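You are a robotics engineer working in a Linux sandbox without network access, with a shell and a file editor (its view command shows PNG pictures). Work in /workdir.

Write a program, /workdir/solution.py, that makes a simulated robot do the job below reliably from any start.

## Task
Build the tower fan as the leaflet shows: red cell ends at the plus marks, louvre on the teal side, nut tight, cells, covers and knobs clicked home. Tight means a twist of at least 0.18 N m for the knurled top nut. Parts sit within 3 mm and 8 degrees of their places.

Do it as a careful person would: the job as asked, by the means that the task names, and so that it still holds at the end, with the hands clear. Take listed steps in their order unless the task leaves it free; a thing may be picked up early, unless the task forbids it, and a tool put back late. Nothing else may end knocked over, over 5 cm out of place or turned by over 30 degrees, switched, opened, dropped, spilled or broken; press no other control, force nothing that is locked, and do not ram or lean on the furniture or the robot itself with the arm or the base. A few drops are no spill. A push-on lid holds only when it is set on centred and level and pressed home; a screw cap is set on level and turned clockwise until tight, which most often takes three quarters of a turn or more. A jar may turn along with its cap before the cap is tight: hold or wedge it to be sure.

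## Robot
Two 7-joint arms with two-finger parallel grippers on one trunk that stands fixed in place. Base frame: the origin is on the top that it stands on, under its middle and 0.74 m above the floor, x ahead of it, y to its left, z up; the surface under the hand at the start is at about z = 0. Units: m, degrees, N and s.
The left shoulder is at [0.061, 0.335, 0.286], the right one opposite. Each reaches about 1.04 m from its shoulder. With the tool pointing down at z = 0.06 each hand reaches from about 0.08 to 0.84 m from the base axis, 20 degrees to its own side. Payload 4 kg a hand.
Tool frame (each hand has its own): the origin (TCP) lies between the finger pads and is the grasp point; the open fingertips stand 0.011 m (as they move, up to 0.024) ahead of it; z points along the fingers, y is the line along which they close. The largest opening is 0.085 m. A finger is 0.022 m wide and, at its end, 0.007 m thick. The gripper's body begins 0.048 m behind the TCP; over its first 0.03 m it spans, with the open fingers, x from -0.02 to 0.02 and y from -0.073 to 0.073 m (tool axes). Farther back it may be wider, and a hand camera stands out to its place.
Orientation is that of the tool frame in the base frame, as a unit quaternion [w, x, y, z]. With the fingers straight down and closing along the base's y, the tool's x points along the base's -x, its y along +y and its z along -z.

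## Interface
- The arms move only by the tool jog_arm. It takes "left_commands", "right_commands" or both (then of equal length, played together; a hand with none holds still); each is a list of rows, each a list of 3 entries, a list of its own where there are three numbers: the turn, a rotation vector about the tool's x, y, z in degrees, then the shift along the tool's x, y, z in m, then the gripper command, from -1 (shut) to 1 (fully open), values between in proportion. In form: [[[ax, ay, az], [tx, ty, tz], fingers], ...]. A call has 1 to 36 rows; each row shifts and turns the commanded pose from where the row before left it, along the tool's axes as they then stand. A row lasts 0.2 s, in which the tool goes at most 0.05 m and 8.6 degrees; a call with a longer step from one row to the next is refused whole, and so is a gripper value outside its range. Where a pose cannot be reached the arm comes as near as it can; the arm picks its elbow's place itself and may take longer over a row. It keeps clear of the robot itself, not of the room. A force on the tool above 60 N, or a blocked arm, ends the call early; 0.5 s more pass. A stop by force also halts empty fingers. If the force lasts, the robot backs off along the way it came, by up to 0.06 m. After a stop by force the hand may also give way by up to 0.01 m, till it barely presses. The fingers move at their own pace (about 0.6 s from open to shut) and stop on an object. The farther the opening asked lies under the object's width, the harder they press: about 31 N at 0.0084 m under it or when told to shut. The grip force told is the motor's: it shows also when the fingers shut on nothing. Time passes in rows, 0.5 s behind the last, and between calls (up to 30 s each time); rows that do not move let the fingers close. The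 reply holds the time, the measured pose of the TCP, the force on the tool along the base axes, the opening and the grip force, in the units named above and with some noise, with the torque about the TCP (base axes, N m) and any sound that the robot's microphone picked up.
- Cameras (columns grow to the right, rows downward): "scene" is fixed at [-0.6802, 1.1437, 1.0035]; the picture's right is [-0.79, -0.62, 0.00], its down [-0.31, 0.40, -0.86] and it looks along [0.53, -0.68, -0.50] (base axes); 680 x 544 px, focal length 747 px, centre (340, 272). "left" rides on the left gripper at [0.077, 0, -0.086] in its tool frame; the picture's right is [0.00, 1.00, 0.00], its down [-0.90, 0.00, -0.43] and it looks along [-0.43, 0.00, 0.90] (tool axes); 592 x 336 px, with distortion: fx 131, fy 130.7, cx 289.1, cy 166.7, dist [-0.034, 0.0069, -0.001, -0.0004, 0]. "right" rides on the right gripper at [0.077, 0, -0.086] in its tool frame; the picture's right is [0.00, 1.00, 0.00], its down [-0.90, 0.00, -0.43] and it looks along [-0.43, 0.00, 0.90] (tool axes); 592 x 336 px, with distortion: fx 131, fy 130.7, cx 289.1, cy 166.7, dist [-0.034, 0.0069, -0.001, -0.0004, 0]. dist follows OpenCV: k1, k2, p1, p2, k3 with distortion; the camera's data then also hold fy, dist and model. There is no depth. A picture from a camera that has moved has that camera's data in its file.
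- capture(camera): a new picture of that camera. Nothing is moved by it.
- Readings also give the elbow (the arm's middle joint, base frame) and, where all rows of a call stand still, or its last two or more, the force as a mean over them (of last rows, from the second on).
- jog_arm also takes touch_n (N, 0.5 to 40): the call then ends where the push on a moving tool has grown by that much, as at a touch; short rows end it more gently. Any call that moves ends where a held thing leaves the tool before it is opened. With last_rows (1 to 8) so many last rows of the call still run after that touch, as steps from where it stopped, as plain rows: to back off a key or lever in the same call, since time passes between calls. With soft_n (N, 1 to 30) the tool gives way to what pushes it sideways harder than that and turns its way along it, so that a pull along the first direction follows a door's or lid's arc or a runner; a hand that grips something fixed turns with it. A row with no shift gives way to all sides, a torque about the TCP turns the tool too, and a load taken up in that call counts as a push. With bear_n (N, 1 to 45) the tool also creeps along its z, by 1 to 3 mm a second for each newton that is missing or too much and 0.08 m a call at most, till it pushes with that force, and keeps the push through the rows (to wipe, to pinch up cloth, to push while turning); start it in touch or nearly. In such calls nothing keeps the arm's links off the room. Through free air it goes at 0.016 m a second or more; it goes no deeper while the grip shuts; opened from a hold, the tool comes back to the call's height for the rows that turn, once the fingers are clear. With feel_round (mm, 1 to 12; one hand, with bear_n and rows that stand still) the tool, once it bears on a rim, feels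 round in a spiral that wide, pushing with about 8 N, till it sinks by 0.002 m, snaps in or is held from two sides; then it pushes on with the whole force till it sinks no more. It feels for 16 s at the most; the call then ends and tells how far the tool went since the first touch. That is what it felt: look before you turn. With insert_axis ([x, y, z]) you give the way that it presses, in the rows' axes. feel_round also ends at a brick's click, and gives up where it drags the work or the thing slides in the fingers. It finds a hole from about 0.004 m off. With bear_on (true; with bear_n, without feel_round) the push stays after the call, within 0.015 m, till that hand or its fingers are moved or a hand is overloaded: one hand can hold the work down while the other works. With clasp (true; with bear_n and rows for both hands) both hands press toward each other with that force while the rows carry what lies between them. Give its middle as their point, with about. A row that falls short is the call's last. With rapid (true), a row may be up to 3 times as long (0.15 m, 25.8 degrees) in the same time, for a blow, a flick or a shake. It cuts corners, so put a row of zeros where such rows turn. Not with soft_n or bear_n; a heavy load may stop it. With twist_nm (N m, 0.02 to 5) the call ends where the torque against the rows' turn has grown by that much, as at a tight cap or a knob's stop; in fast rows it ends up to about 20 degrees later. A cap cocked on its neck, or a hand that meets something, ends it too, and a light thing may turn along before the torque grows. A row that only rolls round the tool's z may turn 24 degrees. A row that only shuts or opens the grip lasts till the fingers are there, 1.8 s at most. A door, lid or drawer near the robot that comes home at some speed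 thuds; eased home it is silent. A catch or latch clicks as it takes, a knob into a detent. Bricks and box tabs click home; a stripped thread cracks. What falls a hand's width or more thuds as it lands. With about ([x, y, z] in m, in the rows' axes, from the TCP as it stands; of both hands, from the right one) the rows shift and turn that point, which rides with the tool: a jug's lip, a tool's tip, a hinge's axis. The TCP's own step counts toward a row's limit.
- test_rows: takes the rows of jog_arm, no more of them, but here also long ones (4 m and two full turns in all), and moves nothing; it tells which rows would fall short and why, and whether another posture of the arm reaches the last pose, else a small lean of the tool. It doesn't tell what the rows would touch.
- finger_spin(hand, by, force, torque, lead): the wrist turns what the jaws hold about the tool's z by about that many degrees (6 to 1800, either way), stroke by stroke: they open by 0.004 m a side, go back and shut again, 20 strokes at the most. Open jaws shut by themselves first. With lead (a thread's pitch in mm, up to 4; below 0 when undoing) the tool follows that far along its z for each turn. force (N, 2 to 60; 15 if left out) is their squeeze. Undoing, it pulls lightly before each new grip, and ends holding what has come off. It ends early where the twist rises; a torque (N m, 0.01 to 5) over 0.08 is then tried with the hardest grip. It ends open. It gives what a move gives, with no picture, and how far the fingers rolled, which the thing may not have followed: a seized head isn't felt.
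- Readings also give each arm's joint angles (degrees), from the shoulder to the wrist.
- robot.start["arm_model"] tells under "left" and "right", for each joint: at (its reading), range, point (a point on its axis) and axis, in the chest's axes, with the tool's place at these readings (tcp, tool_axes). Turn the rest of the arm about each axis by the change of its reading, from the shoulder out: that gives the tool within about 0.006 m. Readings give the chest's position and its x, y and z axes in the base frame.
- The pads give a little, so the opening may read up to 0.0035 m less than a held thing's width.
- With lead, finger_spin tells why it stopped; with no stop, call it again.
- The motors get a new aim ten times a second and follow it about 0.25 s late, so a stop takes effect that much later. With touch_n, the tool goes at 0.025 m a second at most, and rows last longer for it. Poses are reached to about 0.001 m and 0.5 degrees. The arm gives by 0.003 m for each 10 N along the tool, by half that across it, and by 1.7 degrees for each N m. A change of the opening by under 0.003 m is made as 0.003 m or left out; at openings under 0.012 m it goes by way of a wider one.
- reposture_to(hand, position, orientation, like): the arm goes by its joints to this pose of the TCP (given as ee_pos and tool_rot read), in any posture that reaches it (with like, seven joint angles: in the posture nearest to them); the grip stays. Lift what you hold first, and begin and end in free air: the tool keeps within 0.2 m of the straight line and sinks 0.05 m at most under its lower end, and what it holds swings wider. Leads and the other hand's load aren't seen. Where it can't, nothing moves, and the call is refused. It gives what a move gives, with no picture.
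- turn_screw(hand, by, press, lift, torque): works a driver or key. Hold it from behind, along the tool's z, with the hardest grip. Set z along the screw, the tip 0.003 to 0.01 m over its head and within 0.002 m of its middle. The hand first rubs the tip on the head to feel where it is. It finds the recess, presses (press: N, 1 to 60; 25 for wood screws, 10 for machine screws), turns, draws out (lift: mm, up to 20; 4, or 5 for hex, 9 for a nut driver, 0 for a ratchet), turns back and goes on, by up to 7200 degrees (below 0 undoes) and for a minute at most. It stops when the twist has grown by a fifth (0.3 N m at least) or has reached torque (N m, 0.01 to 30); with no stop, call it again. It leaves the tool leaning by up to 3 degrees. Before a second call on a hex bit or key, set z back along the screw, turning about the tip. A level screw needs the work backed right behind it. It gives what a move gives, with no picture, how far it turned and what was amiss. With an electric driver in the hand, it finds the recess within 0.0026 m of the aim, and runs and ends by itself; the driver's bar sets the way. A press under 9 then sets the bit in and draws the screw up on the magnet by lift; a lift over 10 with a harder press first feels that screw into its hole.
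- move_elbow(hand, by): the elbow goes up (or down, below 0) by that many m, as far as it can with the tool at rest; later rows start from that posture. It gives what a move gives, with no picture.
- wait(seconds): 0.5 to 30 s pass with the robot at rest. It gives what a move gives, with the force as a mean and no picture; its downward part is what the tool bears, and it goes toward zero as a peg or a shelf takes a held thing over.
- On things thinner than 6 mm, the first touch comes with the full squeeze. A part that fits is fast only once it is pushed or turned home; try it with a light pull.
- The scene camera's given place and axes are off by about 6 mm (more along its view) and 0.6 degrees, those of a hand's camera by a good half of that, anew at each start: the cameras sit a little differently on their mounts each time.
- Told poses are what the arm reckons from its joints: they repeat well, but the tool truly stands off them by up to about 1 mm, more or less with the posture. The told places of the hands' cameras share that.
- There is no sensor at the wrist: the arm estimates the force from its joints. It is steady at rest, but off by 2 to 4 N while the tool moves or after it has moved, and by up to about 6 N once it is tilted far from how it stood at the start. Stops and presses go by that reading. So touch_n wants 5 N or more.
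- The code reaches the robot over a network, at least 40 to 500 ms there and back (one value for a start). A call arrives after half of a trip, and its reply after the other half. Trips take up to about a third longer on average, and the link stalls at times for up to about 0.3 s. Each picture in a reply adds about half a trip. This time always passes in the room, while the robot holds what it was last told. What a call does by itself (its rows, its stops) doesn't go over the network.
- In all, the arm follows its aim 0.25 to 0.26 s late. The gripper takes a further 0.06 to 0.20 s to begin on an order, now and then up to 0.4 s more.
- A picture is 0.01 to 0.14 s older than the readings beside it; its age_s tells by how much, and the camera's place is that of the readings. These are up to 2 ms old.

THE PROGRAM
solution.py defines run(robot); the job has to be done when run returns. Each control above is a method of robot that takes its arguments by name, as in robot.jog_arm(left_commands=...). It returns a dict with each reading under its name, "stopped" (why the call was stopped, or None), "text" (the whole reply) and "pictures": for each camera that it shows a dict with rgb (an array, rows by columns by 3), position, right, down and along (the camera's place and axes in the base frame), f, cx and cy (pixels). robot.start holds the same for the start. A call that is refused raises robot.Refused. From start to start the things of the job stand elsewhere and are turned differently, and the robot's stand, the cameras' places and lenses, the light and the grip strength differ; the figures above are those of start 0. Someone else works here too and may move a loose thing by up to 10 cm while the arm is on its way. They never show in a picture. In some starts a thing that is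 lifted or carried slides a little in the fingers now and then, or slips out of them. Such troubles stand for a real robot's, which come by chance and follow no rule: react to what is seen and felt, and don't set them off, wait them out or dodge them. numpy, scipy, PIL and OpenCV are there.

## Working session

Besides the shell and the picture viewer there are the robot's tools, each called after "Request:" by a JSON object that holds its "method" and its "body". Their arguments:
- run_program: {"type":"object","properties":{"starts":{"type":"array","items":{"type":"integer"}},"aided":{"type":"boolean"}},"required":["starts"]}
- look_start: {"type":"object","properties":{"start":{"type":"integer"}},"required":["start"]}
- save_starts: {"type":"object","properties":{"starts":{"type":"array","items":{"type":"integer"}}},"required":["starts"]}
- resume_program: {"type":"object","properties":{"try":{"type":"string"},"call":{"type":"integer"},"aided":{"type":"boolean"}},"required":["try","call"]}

Start 0 reads:
clock: 0.0
left_ee_pos: [0.4448, 0.1159, 0.331]
left_tool_rot: [0.0, 0.0, 1.0, 0.0]
left_contact_force: [0.0, 0.0, 0.0]
left_torque: [0.0, 0.0, 0.0]
left_gripper_width: 0.0853
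left_grasp_force: 0.0
left_joint angles: [10.5, 20.2, -27.0, 79.7, 9.1, 82.3, 142.7]
left_elbow: [0.2008, 0.3099, 0.682]
right_ee_pos: [0.5014, -0.2078, 0.2509]
right_tool_rot: [-0.002, 0.001, 1.0, 0.0]
right_contact_force: [0.0, 0.0, 0.0]
right_torque: [0.0, 0.0, 0.0]
right_gripper_width: 0.0853
right_grasp_force: 0.0
right_joint angles: [-14.9, 31.0, -48.6, 86.6, 23.8, 73.3, 143.3]
right_elbow: [0.2641, -0.3917, 0.6489]
chest position: [-0.0001, -0.0001, 0.2857]
chest axes: [[1.0, 0.0, 0.0], [0.0, 1.0, 0.0], [0.0, 0.0, 1.0]]
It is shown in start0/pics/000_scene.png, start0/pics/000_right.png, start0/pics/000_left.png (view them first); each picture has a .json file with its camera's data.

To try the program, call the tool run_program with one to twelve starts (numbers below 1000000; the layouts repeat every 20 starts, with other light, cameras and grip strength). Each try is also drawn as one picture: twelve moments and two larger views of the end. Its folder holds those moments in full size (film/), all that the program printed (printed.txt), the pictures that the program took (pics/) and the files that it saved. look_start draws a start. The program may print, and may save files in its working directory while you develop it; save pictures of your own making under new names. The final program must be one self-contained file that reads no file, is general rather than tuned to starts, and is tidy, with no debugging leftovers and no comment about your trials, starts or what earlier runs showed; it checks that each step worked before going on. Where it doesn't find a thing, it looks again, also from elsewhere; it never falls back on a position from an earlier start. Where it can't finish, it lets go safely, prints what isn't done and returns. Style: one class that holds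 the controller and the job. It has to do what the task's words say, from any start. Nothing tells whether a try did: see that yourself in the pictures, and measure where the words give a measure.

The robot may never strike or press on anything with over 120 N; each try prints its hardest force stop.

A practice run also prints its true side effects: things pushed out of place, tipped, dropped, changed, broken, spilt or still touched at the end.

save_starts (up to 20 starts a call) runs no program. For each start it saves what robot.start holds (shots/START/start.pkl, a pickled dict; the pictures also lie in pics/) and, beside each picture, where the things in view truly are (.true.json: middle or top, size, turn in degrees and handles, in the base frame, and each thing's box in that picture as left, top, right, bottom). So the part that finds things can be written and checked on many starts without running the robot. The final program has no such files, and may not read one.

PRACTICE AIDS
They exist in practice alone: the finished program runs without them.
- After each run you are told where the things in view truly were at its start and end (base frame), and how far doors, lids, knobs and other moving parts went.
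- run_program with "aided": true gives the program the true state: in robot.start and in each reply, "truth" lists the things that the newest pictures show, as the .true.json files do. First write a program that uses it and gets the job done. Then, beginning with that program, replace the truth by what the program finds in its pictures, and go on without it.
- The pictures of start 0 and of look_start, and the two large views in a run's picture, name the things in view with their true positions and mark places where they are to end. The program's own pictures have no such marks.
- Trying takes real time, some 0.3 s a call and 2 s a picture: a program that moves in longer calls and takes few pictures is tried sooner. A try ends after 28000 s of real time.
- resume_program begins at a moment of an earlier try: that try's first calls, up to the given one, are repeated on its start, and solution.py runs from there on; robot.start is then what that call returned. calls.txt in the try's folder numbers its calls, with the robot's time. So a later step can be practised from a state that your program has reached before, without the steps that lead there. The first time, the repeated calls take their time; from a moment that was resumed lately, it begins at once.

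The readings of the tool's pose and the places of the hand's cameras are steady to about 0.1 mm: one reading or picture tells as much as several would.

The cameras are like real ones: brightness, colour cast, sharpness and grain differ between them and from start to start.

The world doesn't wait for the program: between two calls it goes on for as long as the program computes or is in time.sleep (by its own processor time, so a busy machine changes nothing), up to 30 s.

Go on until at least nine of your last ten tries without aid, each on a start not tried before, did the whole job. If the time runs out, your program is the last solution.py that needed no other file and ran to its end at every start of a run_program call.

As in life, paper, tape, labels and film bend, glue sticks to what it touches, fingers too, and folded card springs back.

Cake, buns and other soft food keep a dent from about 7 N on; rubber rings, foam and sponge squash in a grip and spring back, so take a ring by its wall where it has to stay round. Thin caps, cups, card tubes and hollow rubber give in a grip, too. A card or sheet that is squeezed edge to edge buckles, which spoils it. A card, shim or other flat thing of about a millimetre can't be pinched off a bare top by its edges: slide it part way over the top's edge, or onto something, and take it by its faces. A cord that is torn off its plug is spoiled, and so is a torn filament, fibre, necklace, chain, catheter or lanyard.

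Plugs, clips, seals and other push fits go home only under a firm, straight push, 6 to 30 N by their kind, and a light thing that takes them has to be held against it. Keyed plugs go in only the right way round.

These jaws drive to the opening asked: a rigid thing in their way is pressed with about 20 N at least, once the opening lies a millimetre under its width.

```bash
cd /workdir; ls -laR . | head -50; cat start0/pics/*.json; nproc; free -g; python3 -V
```

```text
.:
total 16
drwxr-xr-x  4 agent agent 4096 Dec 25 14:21 .
drwxr-xr-x 22 root  root  4096 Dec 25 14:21 ..
drwxr-xr-x  2 agent agent 4096 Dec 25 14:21 pics
drwxr-xr-x  3 agent agent 4096 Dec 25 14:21 start0

./pics:
total 8
drwxr-xr-x 2 agent agent 4096 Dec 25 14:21 .
drwxr-xr-x 4 agent agent 4096 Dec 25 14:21 ..

./start0:
total 12
drwxr-xr-x 3 agent agent 4096 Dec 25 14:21 .
drwxr-xr-x 4 agent agent 4096 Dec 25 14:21 ..
drwxr-xr-x 2 agent agent 4096 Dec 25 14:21 pics

./start0/pics:
total 1188
drwxr-xr-x 2 agent agent   4096 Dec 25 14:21 .
drwxr-xr-x 3 agent agent   4096 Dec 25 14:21 ..
-rw-r--r-- 1 agent agent    273 Jan  1  1970 000_left.json
-rw-r--r-- 1 agent agent 297520 Jan  1  1970 000_left.png
-rw-r--r-- 1 agent agent    275 Jan  1  1970 000_right.json
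-rw-r--r-- 1 agent agent 308193 Jan  1  1970 000_right.png
-rw-r--r-- 1 agent agent    199 Jan  1  1970 000_scene.json
-rw-r--r-- 1 agent agent 583452 Jan  1  1970 000_scene.png
{"position": [0.3683, 0.1171, 0.4174], "right": [0.0004, 1.0, 0.0007], "down": [0.9031, -0.0007, 0.4295], "along": [0.4295, 0.0005, -0.9031], "f": 131.0, "cx": 289.1, "cy": 166.7, "fy": 130.7, "dist": [-0.034, 0.0069, -0.001, -0.0004, 0], "model": "radial", "age_s": 0.121}{"position": [0.4235, -0.207, 0.3363], "right": [0.0028, 1.0, -0.0004], "down": [0.9045, -0.0023, 0.4266], "along": [0.4266, -0.0014, -0.9045], "f": 131.0, "cx": 289.1, "cy": 166.7, "fy": 130.7, "dist": [-0.034, 0.0069, -0.001, -0.0004, 0], "model": "radial", "age_s": 0.127}{"position": [-0.6802, 1.1437, 1.0035], "right": [-0.7862, -0.618, 0.0], "down": [-0.3114, 0.3961, -0.8638], "along": [0.5339, -0.6791, -0.5038], "f": 747.3, "cx": 340.0, "cy": 272.0, "age_s": 0.128}2
               total        used        free      shared  buff/cache   available
Mem:               3           0           3           0           0           3
Swap:              0           0           0
Python 3.13.15
```

View /workdir/start0/pics/000_scene.png

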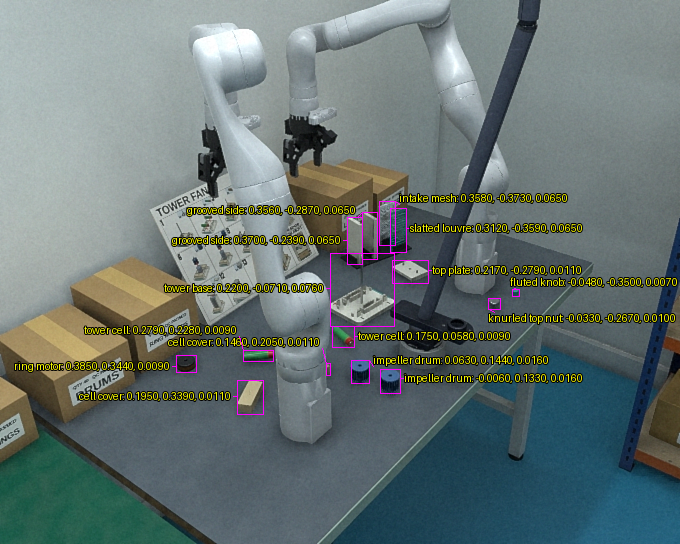

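View /workdir/start0/pics/000_right.png

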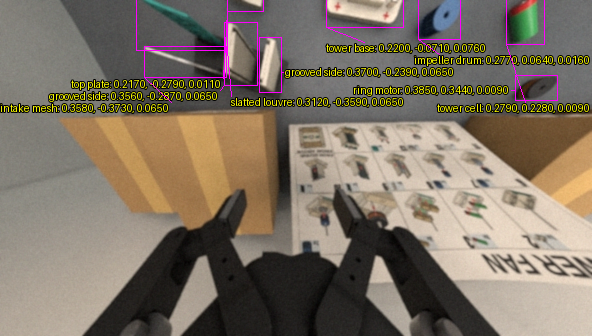

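View /workdir/start0/pics/000_left.png

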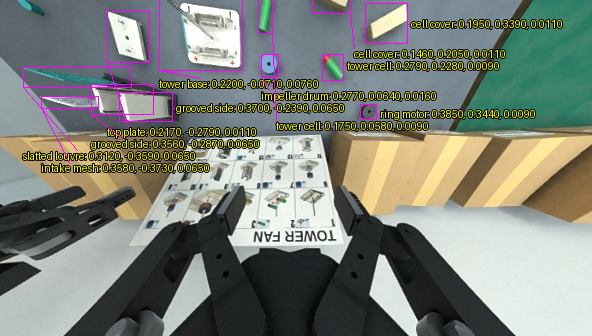

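Request:
{"method": "save_starts", "body": {"starts": [0,1,2,3,4,5,6,7,8,9,10,11,12,13,14,15,16,17,18,19]}}

```text
shots/0: start.pkl, pics/000_scene.true.json, pics/000_right.true.json, pics/000_left.true.json
shots/1: start.pkl, pics/000_scene.true.json, pics/000_right.true.json, pics/000_left.true.json
shots/2: start.pkl, pics/000_scene.true.json, pics/000_right.true.json, pics/000_left.true.json
shots/3: start.pkl, pics/000_scene.true.json, pics/000_right.true.json, pics/000_left.true.json
shots/4: start.pkl, pics/000_scene.true.json, pics/000_right.true.json, pics/000_left.true.json
shots/5: start.pkl, pics/000_scene.true.json, pics/000_right.true.json, pics/000_left.true.json
shots/6: start.pkl, pics/000_scene.true.json, pics/000_right.true.json, pics/000_left.true.json
shots/7: start.pkl, pics/000_scene.true.json, pics/000_right.true.json, pics/000_left.true.json
shots/8: start.pkl, pics/000_scene.true.json, pics/000_right.true.json, pics/000_left.true.json
shots/9: start.pkl, pics/000_scene.true.json, pics/000_right.true.json, pics/000_left.true.json
shots/10: start.pkl, pics/000_scene.true.json, pics/000_right.true.json, pics/000_left.true.json
shots/11: start.pkl, pics/000_scene.true.json, pics/000_right.true.json, pics/000_left.true.json
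shots/12: start.pkl, pics/000_scene.true.json, pics/000_right.true.json, pics/000_left.true.json
shots/13: start.pkl, pics/000_scene.true.json, pics/000_right.true.json, pics/000_left.true.json
shots/14: start.pkl, pics/000_scene.true.json, pics/000_right.true.json, pics/000_left.true.json
shots/15: start.pkl, pics/000_scene.true.json, pics/000_right.true.json, pics/000_left.true.json
shots/16: start.pkl, pics/000_scene.true.json, pics/000_right.true.json, pics/000_left.true.json
shots/17: start.pkl, pics/000_scene.true.json, pics/000_right.true.json, pics/000_left.true.json
shots/18: start.pkl, pics/000_scene.true.json, pics/000_right.true.json, pics/000_left.true.json
shots/19: start.pkl, pics/000_scene.true.json, pics/000_right.true.json, pics/000_left.true.json
```

```bash
cd /workdir; cat shots/0/pics/000_scene.true.json; echo; cat shots/0/pics/000_left.true.json; echo; python3 -c "
import pickle
d=pickle.load(open('shots/0/start.pkl','rb'))
for k,v in d.items():
    if k=='pictures':
        for c,p in v.items(): print(c,{a:(b if a!='rgb' else b.shape) for a,b in p.items()})
    else: print(k,repr(v))
"; pip list 2>/dev/null
```

```text
{"time_s": 0.0, "things": [{"name": "tower base", "centre": [0.22, -0.071, 0.076], "size": [0.108, 0.132, 0.152], "yaw": -6.0, "tilt": 0, "foot_top_z": [0.0, 0.152], "box": [330, 253, 394, 326]}, {"name": "ring motor", "centre": [0.385, 0.344, 0.009], "size": [0.04, 0.04, 0.018], "yaw": -140.0, "tilt": 0, "foot_top_z": [0.0, 0.018], "box": [176, 355, 196, 372]}, {"name": "top plate", "centre": [0.217, -0.279, 0.011], "size": [0.075, 0.058, 0.022], "yaw": 166.0, "tilt": 0, "foot_top_z": [0.0, 0.022], "box": [392, 260, 428, 283]}, {"name": "impeller drum", "centre": [0.277, 0.064, 0.016], "size": [0.039, 0.039, 0.032], "yaw": -124.0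, "tilt": 0, "foot_top_z": [0.0, 0.032]}, {"name": "impeller drum", "centre": [0.063, 0.144, 0.016], "size": [0.039, 0.039, 0.032], "yaw": -135.0, "tilt": 0, "foot_top_z": [0.0, 0.032], "box": [351, 360, 369, 383]}, {"name": "impeller drum", "centre": [-0.006, 0.133, 0.016], "size": [0.039, 0.039, 0.032], "yaw": 167.0, "tilt": 0, "foot_top_z": [0.0, 0.032], "box": [380, 369, 400, 393]}, {"name": "grooved side", "centre": [0.37, -0.239, 0.065], "size": [0.01, 0.054, 0.118], "yaw": 73.0, "tilt": 0, "foot_top_z": [0.006, 0.124], "box": [347, 217, 362, 264]}, {"name": "grooved side", "centre": [0.356, -0.287, 0.065], "size": [0.01, 0.054, 0.118], "yaw": -107.0, "tilt": 0, "foot_top_z": [0.006, 0.124], "box": [362, 212, 377, 259]}, {"name": "slatted louvre", "centre": [0.312, -0.359, 0.065], "size": [0.055, 0.003, 0.117], "yaw": -107.0, "tilt": 3, "foot_top_z": [0.006, 0.123], "box": [390, 208, 406, 252]}, {"name": "intake mesh", "centre": [0.358, -0.373, 0.065], "size": [0.055, 0.003, 0.117], "yaw": -107.0, "tilt": 3, "foot_top_z": [0.006, 0.123], "box": [379, 201, 395, 245]}, {"name": "knurled top nut", "centre": [-0.033, -0.267, 0.01], "size": [0.025, 0.025, 0.02], "yaw": 121.0, "tilt": 0, "foot_top_z": [0.0, 0.02], "box": [488, 298, 500, 309]}, {"name": "tower cell", "centre": [0.175, 0.058, 0.009], "size": [0.065, 0.018, 0.018], "yaw": 162.0, "tilt": 0, "foot_top_z": [0.0, 0.018], "box": [332, 326, 354, 347]}, {"name": "cell cover", "centre": [0.146, 0.205, 0.011], "size": [0.075, 0.029, 0.022], "yaw": -108.0, "tilt": 0, "foot_top_z": [0.0, 0.022], "box": [326, 363, 330, 375]}, {"name": "fluted knob", "centre": [-0.048, -0.35, 0.007], "size": [0.016, 0.016, 0.014], "yaw": 39.0, "tilt": 0, "foot_top_z": [0.0, 0.014], "box": [512, 289, 519, 296]}, {"name": "tower cell", "centre":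 [0.279, 0.228, 0.009], "size": [0.065, 0.018, 0.018], "yaw": -133.0, "tilt": 0, "foot_top_z": [0.0, 0.018], "box": [243, 350, 273, 361]}, {"name": "cell cover", "centre": [0.195, 0.339, 0.011], "size": [0.075, 0.029, 0.022], "yaw": -65.0, "tilt": 0, "foot_top_z": [0.0, 0.022], "box": [237, 380, 263, 414]}]}
{"time_s": 0.0, "things": [{"name": "tower base", "centre": [0.22, -0.071, 0.076], "size": [0.108, 0.132, 0.152], "yaw": -6.0, "tilt": 0, "foot_top_z": [0.0, 0.152], "box": [159, -6, 242, 70]}, {"name": "ring motor", "centre": [0.385, 0.344, 0.009], "size": [0.04, 0.04, 0.018], "yaw": -140.0, "tilt": 0, "foot_top_z": [0.0, 0.018], "box": [360, 104, 376, 119]}, {"name": "top plate", "centre": [0.217, -0.279, 0.011], "size": [0.075, 0.058, 0.022], "yaw": 166.0, "tilt": 0, "foot_top_z": [0.0, 0.022], "box": [107, 11, 149, 62]}, {"name": "impeller drum", "centre": [0.277, 0.064, 0.016], "size": [0.039, 0.039, 0.032], "yaw": -124.0, "tilt": 0, "foot_top_z": [0.0, 0.032], "box": [261, 54, 278, 76]}, {"name": "impeller drum", "centre": [0.063, 0.144, 0.016], "size": [0.039, 0.039, 0.032], "yaw": -135.0, "tilt": 0, "foot_top_z": [0.0, 0.032]}, {"name": "impeller drum", "centre": [-0.006, 0.133, 0.016], "size": [0.039, 0.039, 0.032], "yaw": 167.0, "tilt": 0, "foot_top_z": [0.0, 0.032]}, {"name": "grooved side", "centre": [0.37, -0.239, 0.065], "size": [0.01, 0.054, 0.118], "yaw": 73.0, "tilt": 0, "foot_top_z": [0.006, 0.124], "box": [119, 92, 172, 121]}, {"name": "grooved side", "centre": [0.356, -0.287, 0.065], "size": [0.01, 0.054, 0.118], "yaw": -107.0, "tilt": 0, "foot_top_z": [0.006, 0.124], "box": [91, 84, 153, 114]}, {"name": "slatted louvre", "centre": [0.312, -0.359, 0.065], "size": [0.055, 0.003, 0.117], "yaw": -107.0, "tilt": 3, "foot_top_z": [0.006, 0.123], "box":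 [23, 67, 131, 87]}, {"name": "intake mesh", "centre": [0.358, -0.373, 0.065], "size": [0.055, 0.003, 0.117], "yaw": -107.0, "tilt": 3, "foot_top_z": [0.006, 0.123], "box": [41, 96, 98, 108]}, {"name": "knurled top nut", "centre": [-0.033, -0.267, 0.01], "size": [0.025, 0.025, 0.02], "yaw": 121.0, "tilt": 0, "foot_top_z": [0.0, 0.02]}, {"name": "tower cell", "centre": [0.175, 0.058, 0.009], "size": [0.065, 0.018, 0.018], "yaw": 162.0, "tilt": 0, "foot_top_z": [0.0, 0.018], "box": [258, -6, 272, 33]}, {"name": "cell cover", "centre": [0.146, 0.205, 0.011], "size": [0.075, 0.029, 0.022], "yaw": -108.0, "tilt": 0, "foot_top_z": [0.0, 0.022], "box": [312, -6, 350, 13]}, {"name": "fluted knob", "centre": [-0.048, -0.35, 0.007], "size": [0.016, 0.016, 0.014], "yaw": 39.0, "tilt": 0, "foot_top_z": [0.0, 0.014]}, {"name": "tower cell", "centre": [0.279, 0.228, 0.009], "size": [0.065, 0.018, 0.018], "yaw": -133.0, "tilt": 0, "foot_top_z": [0.0, 0.018], "box": [322, 54, 343, 80]}, {"name": "cell cover", "centre": [0.195, 0.339, 0.011], "size": [0.075, 0.029, 0.022], "yaw": -65.0, "tilt": 0, "foot_top_z": [0.0, 0.022], "box": [365, 3, 407, 43]}]}
stopped None
text 'clock: 0.0\nleft_ee_pos: [0.4448, 0.1159, 0.331]\nleft_tool_rot: [0.0, 0.0, 1.0, 0.0]\nleft_contact_force: [0.0, 0.0, 0.0]\nleft_torque: [0.0, 0.0, 0.0]\nleft_gripper_width: 0.0853\nleft_grasp_force: 0.0\nleft_joint angles: [10.5, 20.2, -27.0, 79.7, 9.1, 82.3, 142.7]\nleft_elbow: [0.2008, 0.3099, 0.682]\nright_ee_pos: [0.5014, -0.2078, 0.2509]\nright_tool_rot: [-0.002, 0.001, 1.0, 0.0]\nright_contact_force: [0.0, 0.0, 0.0]\nright_torque: [0.0, 0.0, 0.0]\nright_gripper_width: 0.0853\nright_grasp_force: 0.0\nright_joint angles: [-14.9, 31.0, -48.6, 86.6, 23.8, 73.3, 143.3]\nright_elbow: [0.2641, -0.3917, 0.6489]\nchest position: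 [-0.0001, -0.0001, 0.2857]\nchest axes: [[1.0, 0.0, 0.0], [0.0, 1.0, 0.0], [0.0, 0.0, 1.0]]'
clock 0.0
left_ee_pos [0.4448, 0.1159, 0.331]
left_tool_rot [0.0, 0.0, 1.0, 0.0]
left_contact_force [0.0, 0.0, 0.0]
left_torque [0.0, 0.0, 0.0]
left_gripper_width 0.0853
left_grasp_force 0.0
left_joint angles [10.5, 20.2, -27.0, 79.7, 9.1, 82.3, 142.7]
left_elbow [0.2008, 0.3099, 0.682]
right_ee_pos [0.5014, -0.2078, 0.2509]
right_tool_rot [-0.002, 0.001, 1.0, 0.0]
right_contact_force [0.0, 0.0, 0.0]
right_torque [0.0, 0.0, 0.0]
right_gripper_width 0.0853
right_grasp_force 0.0
right_joint angles [-14.9, 31.0, -48.6, 86.6, 23.8, 73.3, 143.3]
right_elbow [0.2641, -0.3917, 0.6489]
chest position [-0.0001, -0.0001, 0.2857]
chest axes [[1.0, 0.0, 0.0], [0.0, 1.0, 0.0], [0.0, 0.0, 1.0]]
scene {'position': array([-0.6802,  1.1437,  1.0035]), 'right': array([-0.7862, -0.618 ,  0.    ]), 'down': array([-0.3114,  0.3961, -0.8638]), 'along': array([ 0.5339, -0.6791, -0.5038]), 'f': 747.3, 'cx': 340.0, 'cy': 272.0, 'age_s': 0.128, 'rgb': (544, 680, 3)}
right {'position': array([ 0.4235, -0.207 ,  0.3363]), 'right': array([ 2.8e-03,  1.0e+00, -4.0e-04]), 'down': array([ 0.9045, -0.0023,  0.4266]), 'along': array([ 0.4266, -0.0014, -0.9045]), 'f': 131.0, 'cx': 289.1, 'cy': 166.7, 'fy': 130.7, 'dist': array([-0.034 ,  0.0069, -0.001 , -0.0004,  0.    ]), 'model': 'radial', 'age_s': 0.127, 'rgb': (336, 592, 3)}
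left {'position': array([0.3683, 0.1171, 0.4174]), 'right': array([4.e-04, 1.e+00, 7.e-04]), 'down': array([ 9.031e-01, -7.000e-04,  4.295e-01]), 'along': array([ 4.295e-01,  5.000e-04, -9.031e-01]), 'f': 131.0, 'cx': 289.1, 'cy': 166.7, 'fy': 130.7, 'dist': array([-0.034 ,  0.0069, -0.001 , -0.0004,  0.    ]), 'model': 'radial', 'age_s': 0.121, 'rgb': (336, 592, 3)}
arm_model {'left': {'at': [10.47, 20.16, -27.04, 79.72, 9.1, 82.27, 142.68], 'range': [[-175.0, 175.0], [-126.0, 126.0], [-175.0, 175.0], [2.0, 145.0], [-175.0, 175.0], [-117.0, 117.0], [-175.0, 175.0]], 'point': [[0.06, 0.33, -0.1283], [0.061, 0.3353, 0.0], [0.1334, 0.3284, 0.1975], [0.201, 0.3101, 0.396], [0.3616, 0.1798, 0.369], [0.445, 0.1161, 0.3547], [0.4449, 0.116, 0.1873]], 'axis': [[0.0, 0.0, -1.0], [0.1817, 0.9833, 0.0], [0.3389, -0.0626, 0.9387], [0.5816, 0.7983, -0.1567], [0.7882, -0.6006, -0.1345], [0.6061, 0.7954, 0.0], [0.0, 0.0001, -1.0]], 'slides': [False, False, False, False, False, False, False], 'tcp': [0.4449, 0.116, 0.0452], 'tool_axes': [[-1.0, -0.0002, 0.0], [-0.0002, 1.0, 0.0001], [0.0, 0.0001, -1.0]]}, 'right': {'at': [-14.92, 31.02, -48.62, 86.62, 23.77, 73.32, 143.32], 'range': [[-175.0, 175.0], [-126.0, 126.0], [-175.0, 175.0], [2.0, 145.0], [-175.0, 175.0], [-117.0, 117.0], [-175.0, 175.0]], 'point': [[0.06, -0.33, -0.1283], [0.0586, -0.3352, 0.0], [0.1617, -0.3693, 0.1803], [0.2636, -0.392, 0.3631], [0.4209, -0.2681, 0.3052], [0.5023, -0.2075, 0.2745], [0.5017, -0.2075, 0.1071]], 'axis': [[0.0, 0.0, 1.0], [0.2575, 0.9663, 0.0], [-0.4979, 0.1327, -0.857], [-0.4511, 0.8044, 0.3866], [-0.7687, -0.5703, 0.2896], [-0.5956, 0.8033, 0.001], [0.0028, 0.0009, 1.0]], 'slides': [False, False, False, False, False, False, False], 'tcp': [0.5013, -0.2076, -0.035], 'tool_axes': [[-1.0, 0.0022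, 0.0028], [0.0022, 1.0, -0.0009], [-0.0028, -0.0009, -1.0]]}}
```

```bash
cd /workdir; python3 -c "
import json,glob
for s in range(20):
    d=json.load(open(f'shots/{s}/pics/000_scene.true.json'))
    print('--',s)
    for t in d['things']:
        print('  ',t['name'].ljust(16),t['centre'],t['size'],t['yaw'],t['tilt'], 'S' if 'box' in t else '-', {k:v for k,v in t.items() if k not in ('name','centre','size','yaw','tilt','box','foot_top_z')} or '')
" | head -150; python3 -c "
import numpy, scipy, cv2, PIL; print(numpy.__version__, scipy.__version__, cv2.__version__, PIL.__version__)
import importlib
for m in ['matplotlib','torch','sklearn','numba','mujoco','skimage']:
    try: importlib.import_module(m); print(m,'ok')
    except Exception as e: print(m,'no')
"; which gcc g++ cc
```

```text
-- 0
   tower base       [0.22, -0.071, 0.076] [0.108, 0.132, 0.152] -6.0 0 S 
   ring motor       [0.385, 0.344, 0.009] [0.04, 0.04, 0.018] -140.0 0 S 
   top plate        [0.217, -0.279, 0.011] [0.075, 0.058, 0.022] 166.0 0 S 
   impeller drum    [0.277, 0.064, 0.016] [0.039, 0.039, 0.032] -124.0 0 - 
   impeller drum    [0.063, 0.144, 0.016] [0.039, 0.039, 0.032] -135.0 0 S 
   impeller drum    [-0.006, 0.133, 0.016] [0.039, 0.039, 0.032] 167.0 0 S 
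   grooved side     [0.37, -0.239, 0.065] [0.01, 0.054, 0.118] 73.0 0 S 
   grooved side     [0.356, -0.287, 0.065] [0.01, 0.054, 0.118] -107.0 0 S 
   slatted louvre   [0.312, -0.359, 0.065] [0.055, 0.003, 0.117] -107.0 3 S 
   intake mesh      [0.358, -0.373, 0.065] [0.055, 0.003, 0.117] -107.0 3 S 
   knurled top nut  [-0.033, -0.267, 0.01] [0.025, 0.025, 0.02] 121.0 0 S 
   tower cell       [0.175, 0.058, 0.009] [0.065, 0.018, 0.018] 162.0 0 S 
   cell cover       [0.146, 0.205, 0.011] [0.075, 0.029, 0.022] -108.0 0 S 
   fluted knob      [-0.048, -0.35, 0.007] [0.016, 0.016, 0.014] 39.0 0 S 
   tower cell       [0.279, 0.228, 0.009] [0.065, 0.018, 0.018] -133.0 0 S 
   cell cover       [0.195, 0.339, 0.011] [0.075, 0.029, 0.022] -65.0 0 S 
-- 1
   tower base       [0.074, -0.168, 0.076] [0.108, 0.132, 0.152] -153.0 0 S 
   ring motor       [0.324, -0.15, 0.009] [0.04, 0.04, 0.018] -136.0 0 S 
   top plate        [0.325, -0.528, 0.011] [0.075, 0.058, 0.022] 105.0 0 - 
   impeller drum    [0.24, -0.17, 0.016] [0.039, 0.039, 0.032] 32.0 0 S 
   impeller drum    [0.08, -0.027, 0.016] [0.039, 0.039, 0.032] -89.0 0 S 
   impeller drum    [0.35, 0.228, 0.016] [0.039, 0.039, 0.032] 168.0 0 S 
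   grooved side     [0.333, -0.268, 0.065] [0.01, 0.054, 0.118] 77.0 0 S 
   grooved side     [0.321, -0.317, 0.065] [0.01, 0.054, 0.118] -103.0 0 S 
   slatted louvre   [0.282, -0.391, 0.065] [0.055, 0.003, 0.117] -103.0 3 S 
   intake mesh      [0.328, -0.402, 0.065] [0.055, 0.003, 0.117] -103.0 3 S 
   knurled top nut  [0.216, -0.273, 0.01] [0.025, 0.025, 0.02] -161.0 0 S 
   tower cell       [0.143, 0.027, 0.009] [0.065, 0.018, 0.018] 124.0 0 S 
   cell cover       [0.141, 0.159, 0.011] [0.075, 0.029, 0.022] -16.0 0 S 
   tower cell       [0.327, 0.101, 0.009] [0.065, 0.018, 0.018] 76.0 0 S 
   cell cover       [0.243, 0.302, 0.011] [0.075, 0.029, 0.022] -68.0 0 S 
   fluted knob      [0.177, -0.506, 0.007] [0.016, 0.016, 0.014] -78.0 0 - 
-- 2
   tower base       [0.28, -0.201, 0.076] [0.108, 0.132, 0.152] -179.0 0 S 
   ring motor       [0.347, 0.082, 0.009] [0.04, 0.04, 0.018] -107.0 0 S 
   top plate        [0.286, -0.341, 0.011] [0.075, 0.058, 0.022] -177.0 0 S 
   impeller drum    [0.418, -0.123, 0.016] [0.039, 0.039, 0.032] 129.0 0 S 
   impeller drum    [0.336, 0.152, 0.016] [0.039, 0.039, 0.032] 174.0 0 S 
   impeller drum    [0.404, 0.004, 0.016] [0.039, 0.039, 0.032] -105.0 0 S 
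   grooved side     [0.273, -0.442, 0.065] [0.01, 0.054, 0.118] 104.0 0 S 
   grooved side     [0.286, -0.49, 0.065] [0.01, 0.054, 0.118] -76.0 0 S 
   slatted louvre   [0.285, -0.574, 0.065] [0.055, 0.003, 0.117] -76.0 3 - 
   intake mesh      [0.332, -0.562, 0.065] [0.055, 0.003, 0.117] -76.0 3 S 
   tower cell       [0.154, -0.014, 0.009] [0.065, 0.018, 0.018] 137.0 0 S 
   cell cover       [0.061, 0.112, 0.011] [0.075, 0.029, 0.022] -98.0 0 S 
   fluted knob      [0.195, -0.609, 0.007] [0.016, 0.016, 0.014] 85.0 0 - 
   tower cell       [0.251, 0.039, 0.009] [0.065, 0.018, 0.018] 89.0 0 S 
   cell cover       [0.177, 0.16, 0.011] [0.075, 0.029, 0.022] 72.0 0 S 
   fluted knob      [-0.005, -0.583, 0.007] [0.016, 0.016, 0.014] -179.0 0 S 
-- 3
   tower base       [0.333, -0.246, 0.076] [0.108, 0.132, 0.152] 179.0 0 S 
   ring motor       [0.353, -0.04, 0.009] [0.04, 0.04, 0.018] -158.0 0 S 
   top plate        [0.18, -0.319, 0.011] [0.075, 0.058, 0.022] 9.0 0 S 
   impeller drum    [0.213, -0.221, 0.016] [0.039, 0.039, 0.032] 39.0 0 S 
   impeller drum    [0.26, 0.084, 0.016] [0.039, 0.039, 0.032] 115.0 0 S 
   impeller drum    [0.126, -0.078, 0.016] [0.039, 0.039, 0.032] -84.0 0 S 
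   grooved side     [0.31, -0.367, 0.065] [0.01, 0.054, 0.118] 108.0 0 S 
   grooved side     [0.326, -0.415, 0.065] [0.01, 0.054, 0.118] -72.0 0 S 
   slatted louvre   [0.331, -0.498, 0.065] [0.055, 0.003, 0.117] -72.0 3 S 
   intake mesh      [0.377, -0.483, 0.065] [0.055, 0.003, 0.117] -72.0 3 S 
   tower cell       [0.272, -0.066, 0.009] [0.065, 0.018, 0.018] 5.0 0 S 
   cell cover       [0.105, 0.128, 0.011] [0.075, 0.029, 0.022] 114.0 0 S 
   fluted knob      [0.209, -0.581, 0.007] [0.016, 0.016, 0.014] -178.0 0 - 
   tower cell       [0.219, 0.032, 0.009] [0.065, 0.018, 0.018] 178.0 0 S 
   cell cover       [0.351, 0.172, 0.011] [0.075, 0.029, 0.022] 97.0 0 S 
   fluted knob      [0.315, -0.692, 0.007] [0.016, 0.016, 0.014] -148.0 0 S 
-- 4
   tower base       [0.217, -0.185, 0.076] [0.108, 0.132, 0.152] 169.0 0 S 
   ring motor       [0.367, -0.19, 0.009] [0.04, 0.04, 0.018] -141.0 0 S 
   top plate        [0.074, -0.567, 0.011] [0.075, 0.058, 0.022] -121.0 0 S 
   impeller drum    [0.342, 0.206, 0.016] [0.039, 0.039, 0.032] -101.0 0 S 
   impeller drum    [0.215, 0.324, 0.016] [0.039, 0.039, 0.032] -114.0 0 S 
   impeller drum    [0.421, 0.381, 0.016] [0.039, 0.039, 0.032] -134.0 0 S 
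   grooved side     [0.35, -0.328, 0.065] [0.01, 0.054, 0.118] 119.0 0 S 
   grooved side     [0.374, -0.372, 0.065] [0.01, 0.054, 0.118] -61.0 0 S 
   slatted louvre   [0.394, -0.453, 0.065] [0.055, 0.003, 0.117] -61.0 3 S 
   intake mesh      [0.436, -0.43, 0.065] [0.055, 0.003, 0.117] -61.0 3 S 
   knurled top nut  [0.122, -0.382, 0.01] [0.025, 0.025, 0.02] -11.0 0 S 
   tower cell       [0.035, 0.111, 0.009] [0.065, 0.018, 0.018] -144.0 0 S 
   cell cover       [0.282, 0.109, 0.011] [0.075, 0.029, 0.022] -105.0 0 S 
   fluted knob      [0.18, -0.45, 0.007] [0.016, 0.016, 0.014] -158.0 0 S 
   tower cell       [0.244, -0.007, 0.009] [0.065, 0.018, 0.018] -99.0 0 S 
   cell cover       [0.2, 0.193, 0.011] [0.075, 0.029, 0.022] -52.0 0 S 
-- 5
   tower base       [0.16, 0.014, 0.076] [0.108, 0.132, 0.152] 119.0 0 S 
   ring motor       [0.28, -0.05, 0.009] [0.04, 0.04, 0.018] -89.0 0 S 
   top plate        [0.16, -0.164, 0.011] [0.075, 0.058, 0.022] -119.0 0 S 
   impeller drum    [0.388, 0.131, 0.016] [0.039, 0.039, 0.032] 65.0 0 S 
   impeller drum    [0.37, -0.18, 0.016] [0.039, 0.039, 0.032] -60.0 0 S 
   impeller drum    [0.345, 0.286, 0.016] [0.039, 0.039, 0.032] 161.0 0 - 
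   grooved side     [0.344, -0.267, 0.065] [0.01, 0.054, 0.118] 86.0 0 S 
   grooved side     [0.34, -0.317, 0.065] [0.01, 0.054, 0.118] -94.0 0 S 
   slatted louvre   [0.313, -0.396, 0.065] [0.055, 0.003, 0.117] -94.0 3 S 
   intake mesh      [0.361, -0.4, 0.065] [0.055, 0.003, 0.117] -94.0 3 S 
   knurled top nut  [0.253, -0.371, 0.01] [0.025, 0.025, 0.02] -131.0 0 S 
   tower cell       [0.086, 0.157, 0.009] [0.065, 0.018, 0.018] -98.0 0 S 
   cell cover       [0.227, 0.156, 0.011] [0.075, 0.029, 0.022] -99.0 0 S 
   fluted knob      [0.139, -0.462, 0.007] [0.016, 0.016, 0.014] 146.0 0 S 
   tower cell       [0.288, 0.127, 0.009] [0.065, 0.018, 0.018] 73.0 0 S 
   cell cover       [0.222, 0.278, 0.011] [0.075, 0.029, 0.022] 120.0 0 S 
-- 6
   tower base       [0.257, -0.153, 0.076] [0.108, 0.132, 0.152] -140.0 0 S 
   ring motor       [0.111, -0.25, 0.009] [0.04, 0.04, 0.018] -169.0 0 - 
   top plate        [0.423, -0.318, 0.011] [0.075, 0.058, 0.022] -97.0 0 S 
   impeller drum    [0.048, -0.098, 0.016] [0.039, 0.039, 0.032] 157.0 0 S 
   impeller drum    [0.318, -0.326, 0.016] [0.039, 0.039, 0.032] -70.0 0 S 
   impeller drum    [0.262, 0.065, 0.016] [0.039, 0.039, 0.032] 16.0 0 S 
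   grooved side     [0.349, -0.449, 0.065] [0.01, 0.054, 0.118] 110.0 0 S 
   grooved side     [0.366, -0.496, 0.065] [0.01, 0.054, 0.118] -70.0 0 S 
   slatted louvre   [0.373, -0.58, 0.065] [0.055, 0.003, 0.117] -70.0 3 S 
   intake mesh      [0.418, -0.564, 0.065] [0.055, 0.003, 0.117] -70.0 3 S 
   knurled top nut  [0.255, -0.472, 0.01] [0.025, 0.025, 0.02] -151.0 0 S 
   tower cell       [0.149, 0.031, 0.009] [0.065, 0.018, 0.018] 106.0 0 - 
   cell cover       [0.1, 0.177, 0.011] [0.075, 0.029, 0.022] 26.0 0 S 
   fluted knob      [0.176, -0.452, 0.007] [0.016, 0.016, 0.014] -135.0 0 S 
   tower cell       [0.391, -0.032, 0.009] [0.065, 0.018, 0.018] -129.0 0 S 
   cell cover       [0.343, 0.134, 0.011] [0.075, 0.029, 0.022] -72.0 0 S 
-- 7
   tower base       [0.155, -0.185, 0.076] [0.108, 0.132, 0.152] 18.0 0 S 
   ring motor       [0.095, 0.009, 0.009] [0.04, 0.04, 0.018] -162.0 0 S 
   top plate        [0.231, -0.489, 0.011] [0.075, 0.058, 0.022] 23.0 0 S 
   impeller drum    [0.433, -0.056, 0.016] [0.039, 0.039, 0.032] 64.0 0 S 
   impeller drum    [0.295, -0.145, 0.016] [0.039, 0.039, 0.032] -177.0 0 S 
   impeller drum    [0.271, 0.24, 0.016] [0.039, 0.039, 0.032] -128.0 0 S 
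   grooved side     [0.365, -0.287, 0.065] [0.01, 0.054, 0.118] 93.0 0 S 
   grooved side     [0.368, -0.337, 0.065] [0.01, 0.054, 0.118] -87.0 0 S 
   slatted louvre   [0.351, -0.419, 0.065] [0.055, 0.003, 0.117] -87.0 3 S 
   intake mesh      [0.399, -0.417, 0.065] [0.055, 0.003, 0.117] -87.0 3 S 
   tower cell       [0.158, -0.039, 0.009] [0.065, 0.018, 0.018] -68.0 0 S 
   cell cover       [0.194, 0.15, 0.011] [0.075, 0.029, 0.022] 83.0 0 S 
   tower cell       [0.24, -0.055, 0.009] [0.065, 0.018, 0.018] -129.0 0 S 
   cell cover       [0.326, 0.113, 0.011] [0.075, 0.029, 0.022] 101.0 0 S 
   fluted knob      [0.259, -0.696, 0.007] [0.016, 0.016, 0.014] 116.0 0 S 
   carton of louvres [0.593, -0.525, 0.085] [0.17, 0.22, 0.17] -89.0 0 S 
-- 8
   tower base       [0.394, -0.263, 0.076] [0.108, 0.132, 0.152] -162.0 0 S 
   ring motor       [0.381, -0.069, 0.009] [0.04, 0.04, 0.018] 136.0 0 S 
   top plate        [0.117, -0.18, 0.011] [0.075, 0.058, 0.022] -91.0 0 S 
   impeller drum    [0.158, -0.052, 0.016] [0.039, 0.039, 0.032] 166.0 0 S 
   impeller drum    [0.374, 0.095, 0.016] [0.039, 0.039, 0.032] 161.0 0 S 
   impeller drum    [0.111, 0.105, 0.016] [0.039, 0.039, 0.032] 80.0 0 S 
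   grooved side     [0.342, -0.398, 0.065] [0.01, 0.054, 0.118] 84.0 0 S 
   grooved side     [0.337, -0.448, 0.065] [0.01, 0.054, 0.118] -96.0 0 S 
   slatted louvre   [0.306, -0.526, 0.065] [0.055, 0.003, 0.117] -96.0 3 S 
   intake mesh      [0.354, -0.531, 0.065] [0.055, 0.003, 0.117] -96.0 3 S 
   knurled top nut  [0.167, -0.496, 0.01] [0.025, 0.025, 0.02] -175.0 0 - 
   tower cell       [0.252, -0.142, 0.009] [0.065, 0.018, 0.018] 94.0 0 S 
   cell cover       [0.116, 0.182, 0.011] [0.075, 0.029, 0.022] 131.0 0 S 
2.3.5 1.16.1 4.12.0 12.3.0
matplotlib no
torch no
sklearn no
numba no
mujoco ok
skimage noException ignored on flushing sys.stdout:
BrokenPipeError: [Errno 32] Broken pipe
which: no gcc in (/usr/local/sbin:/usr/local/bin:/usr/sbin:/usr/bin:/sbin:/bin)
which: no g++ in (/usr/local/sbin:/usr/local/bin:/usr/sbin:/usr/bin:/sbin:/bin)
which: no cc in (/usr/local/sbin:/usr/local/bin:/usr/sbin:/usr/bin:/sbin:/bin)
```

```bash
cd /workdir; mkdir -p v; python3 -c "
from PIL import Image
import pickle
W=Image.new('RGB',(680*3,544*2))
for i in range(6):
    d=pickle.load(open(f'shots/{i}/start.pkl','rb'))
    W.paste(Image.fromarray(d['pictures']['scene']['rgb']),(680*(i%3),544*(i//3)))
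W.save('v/a.png')
"
```

```text
(no output)
```

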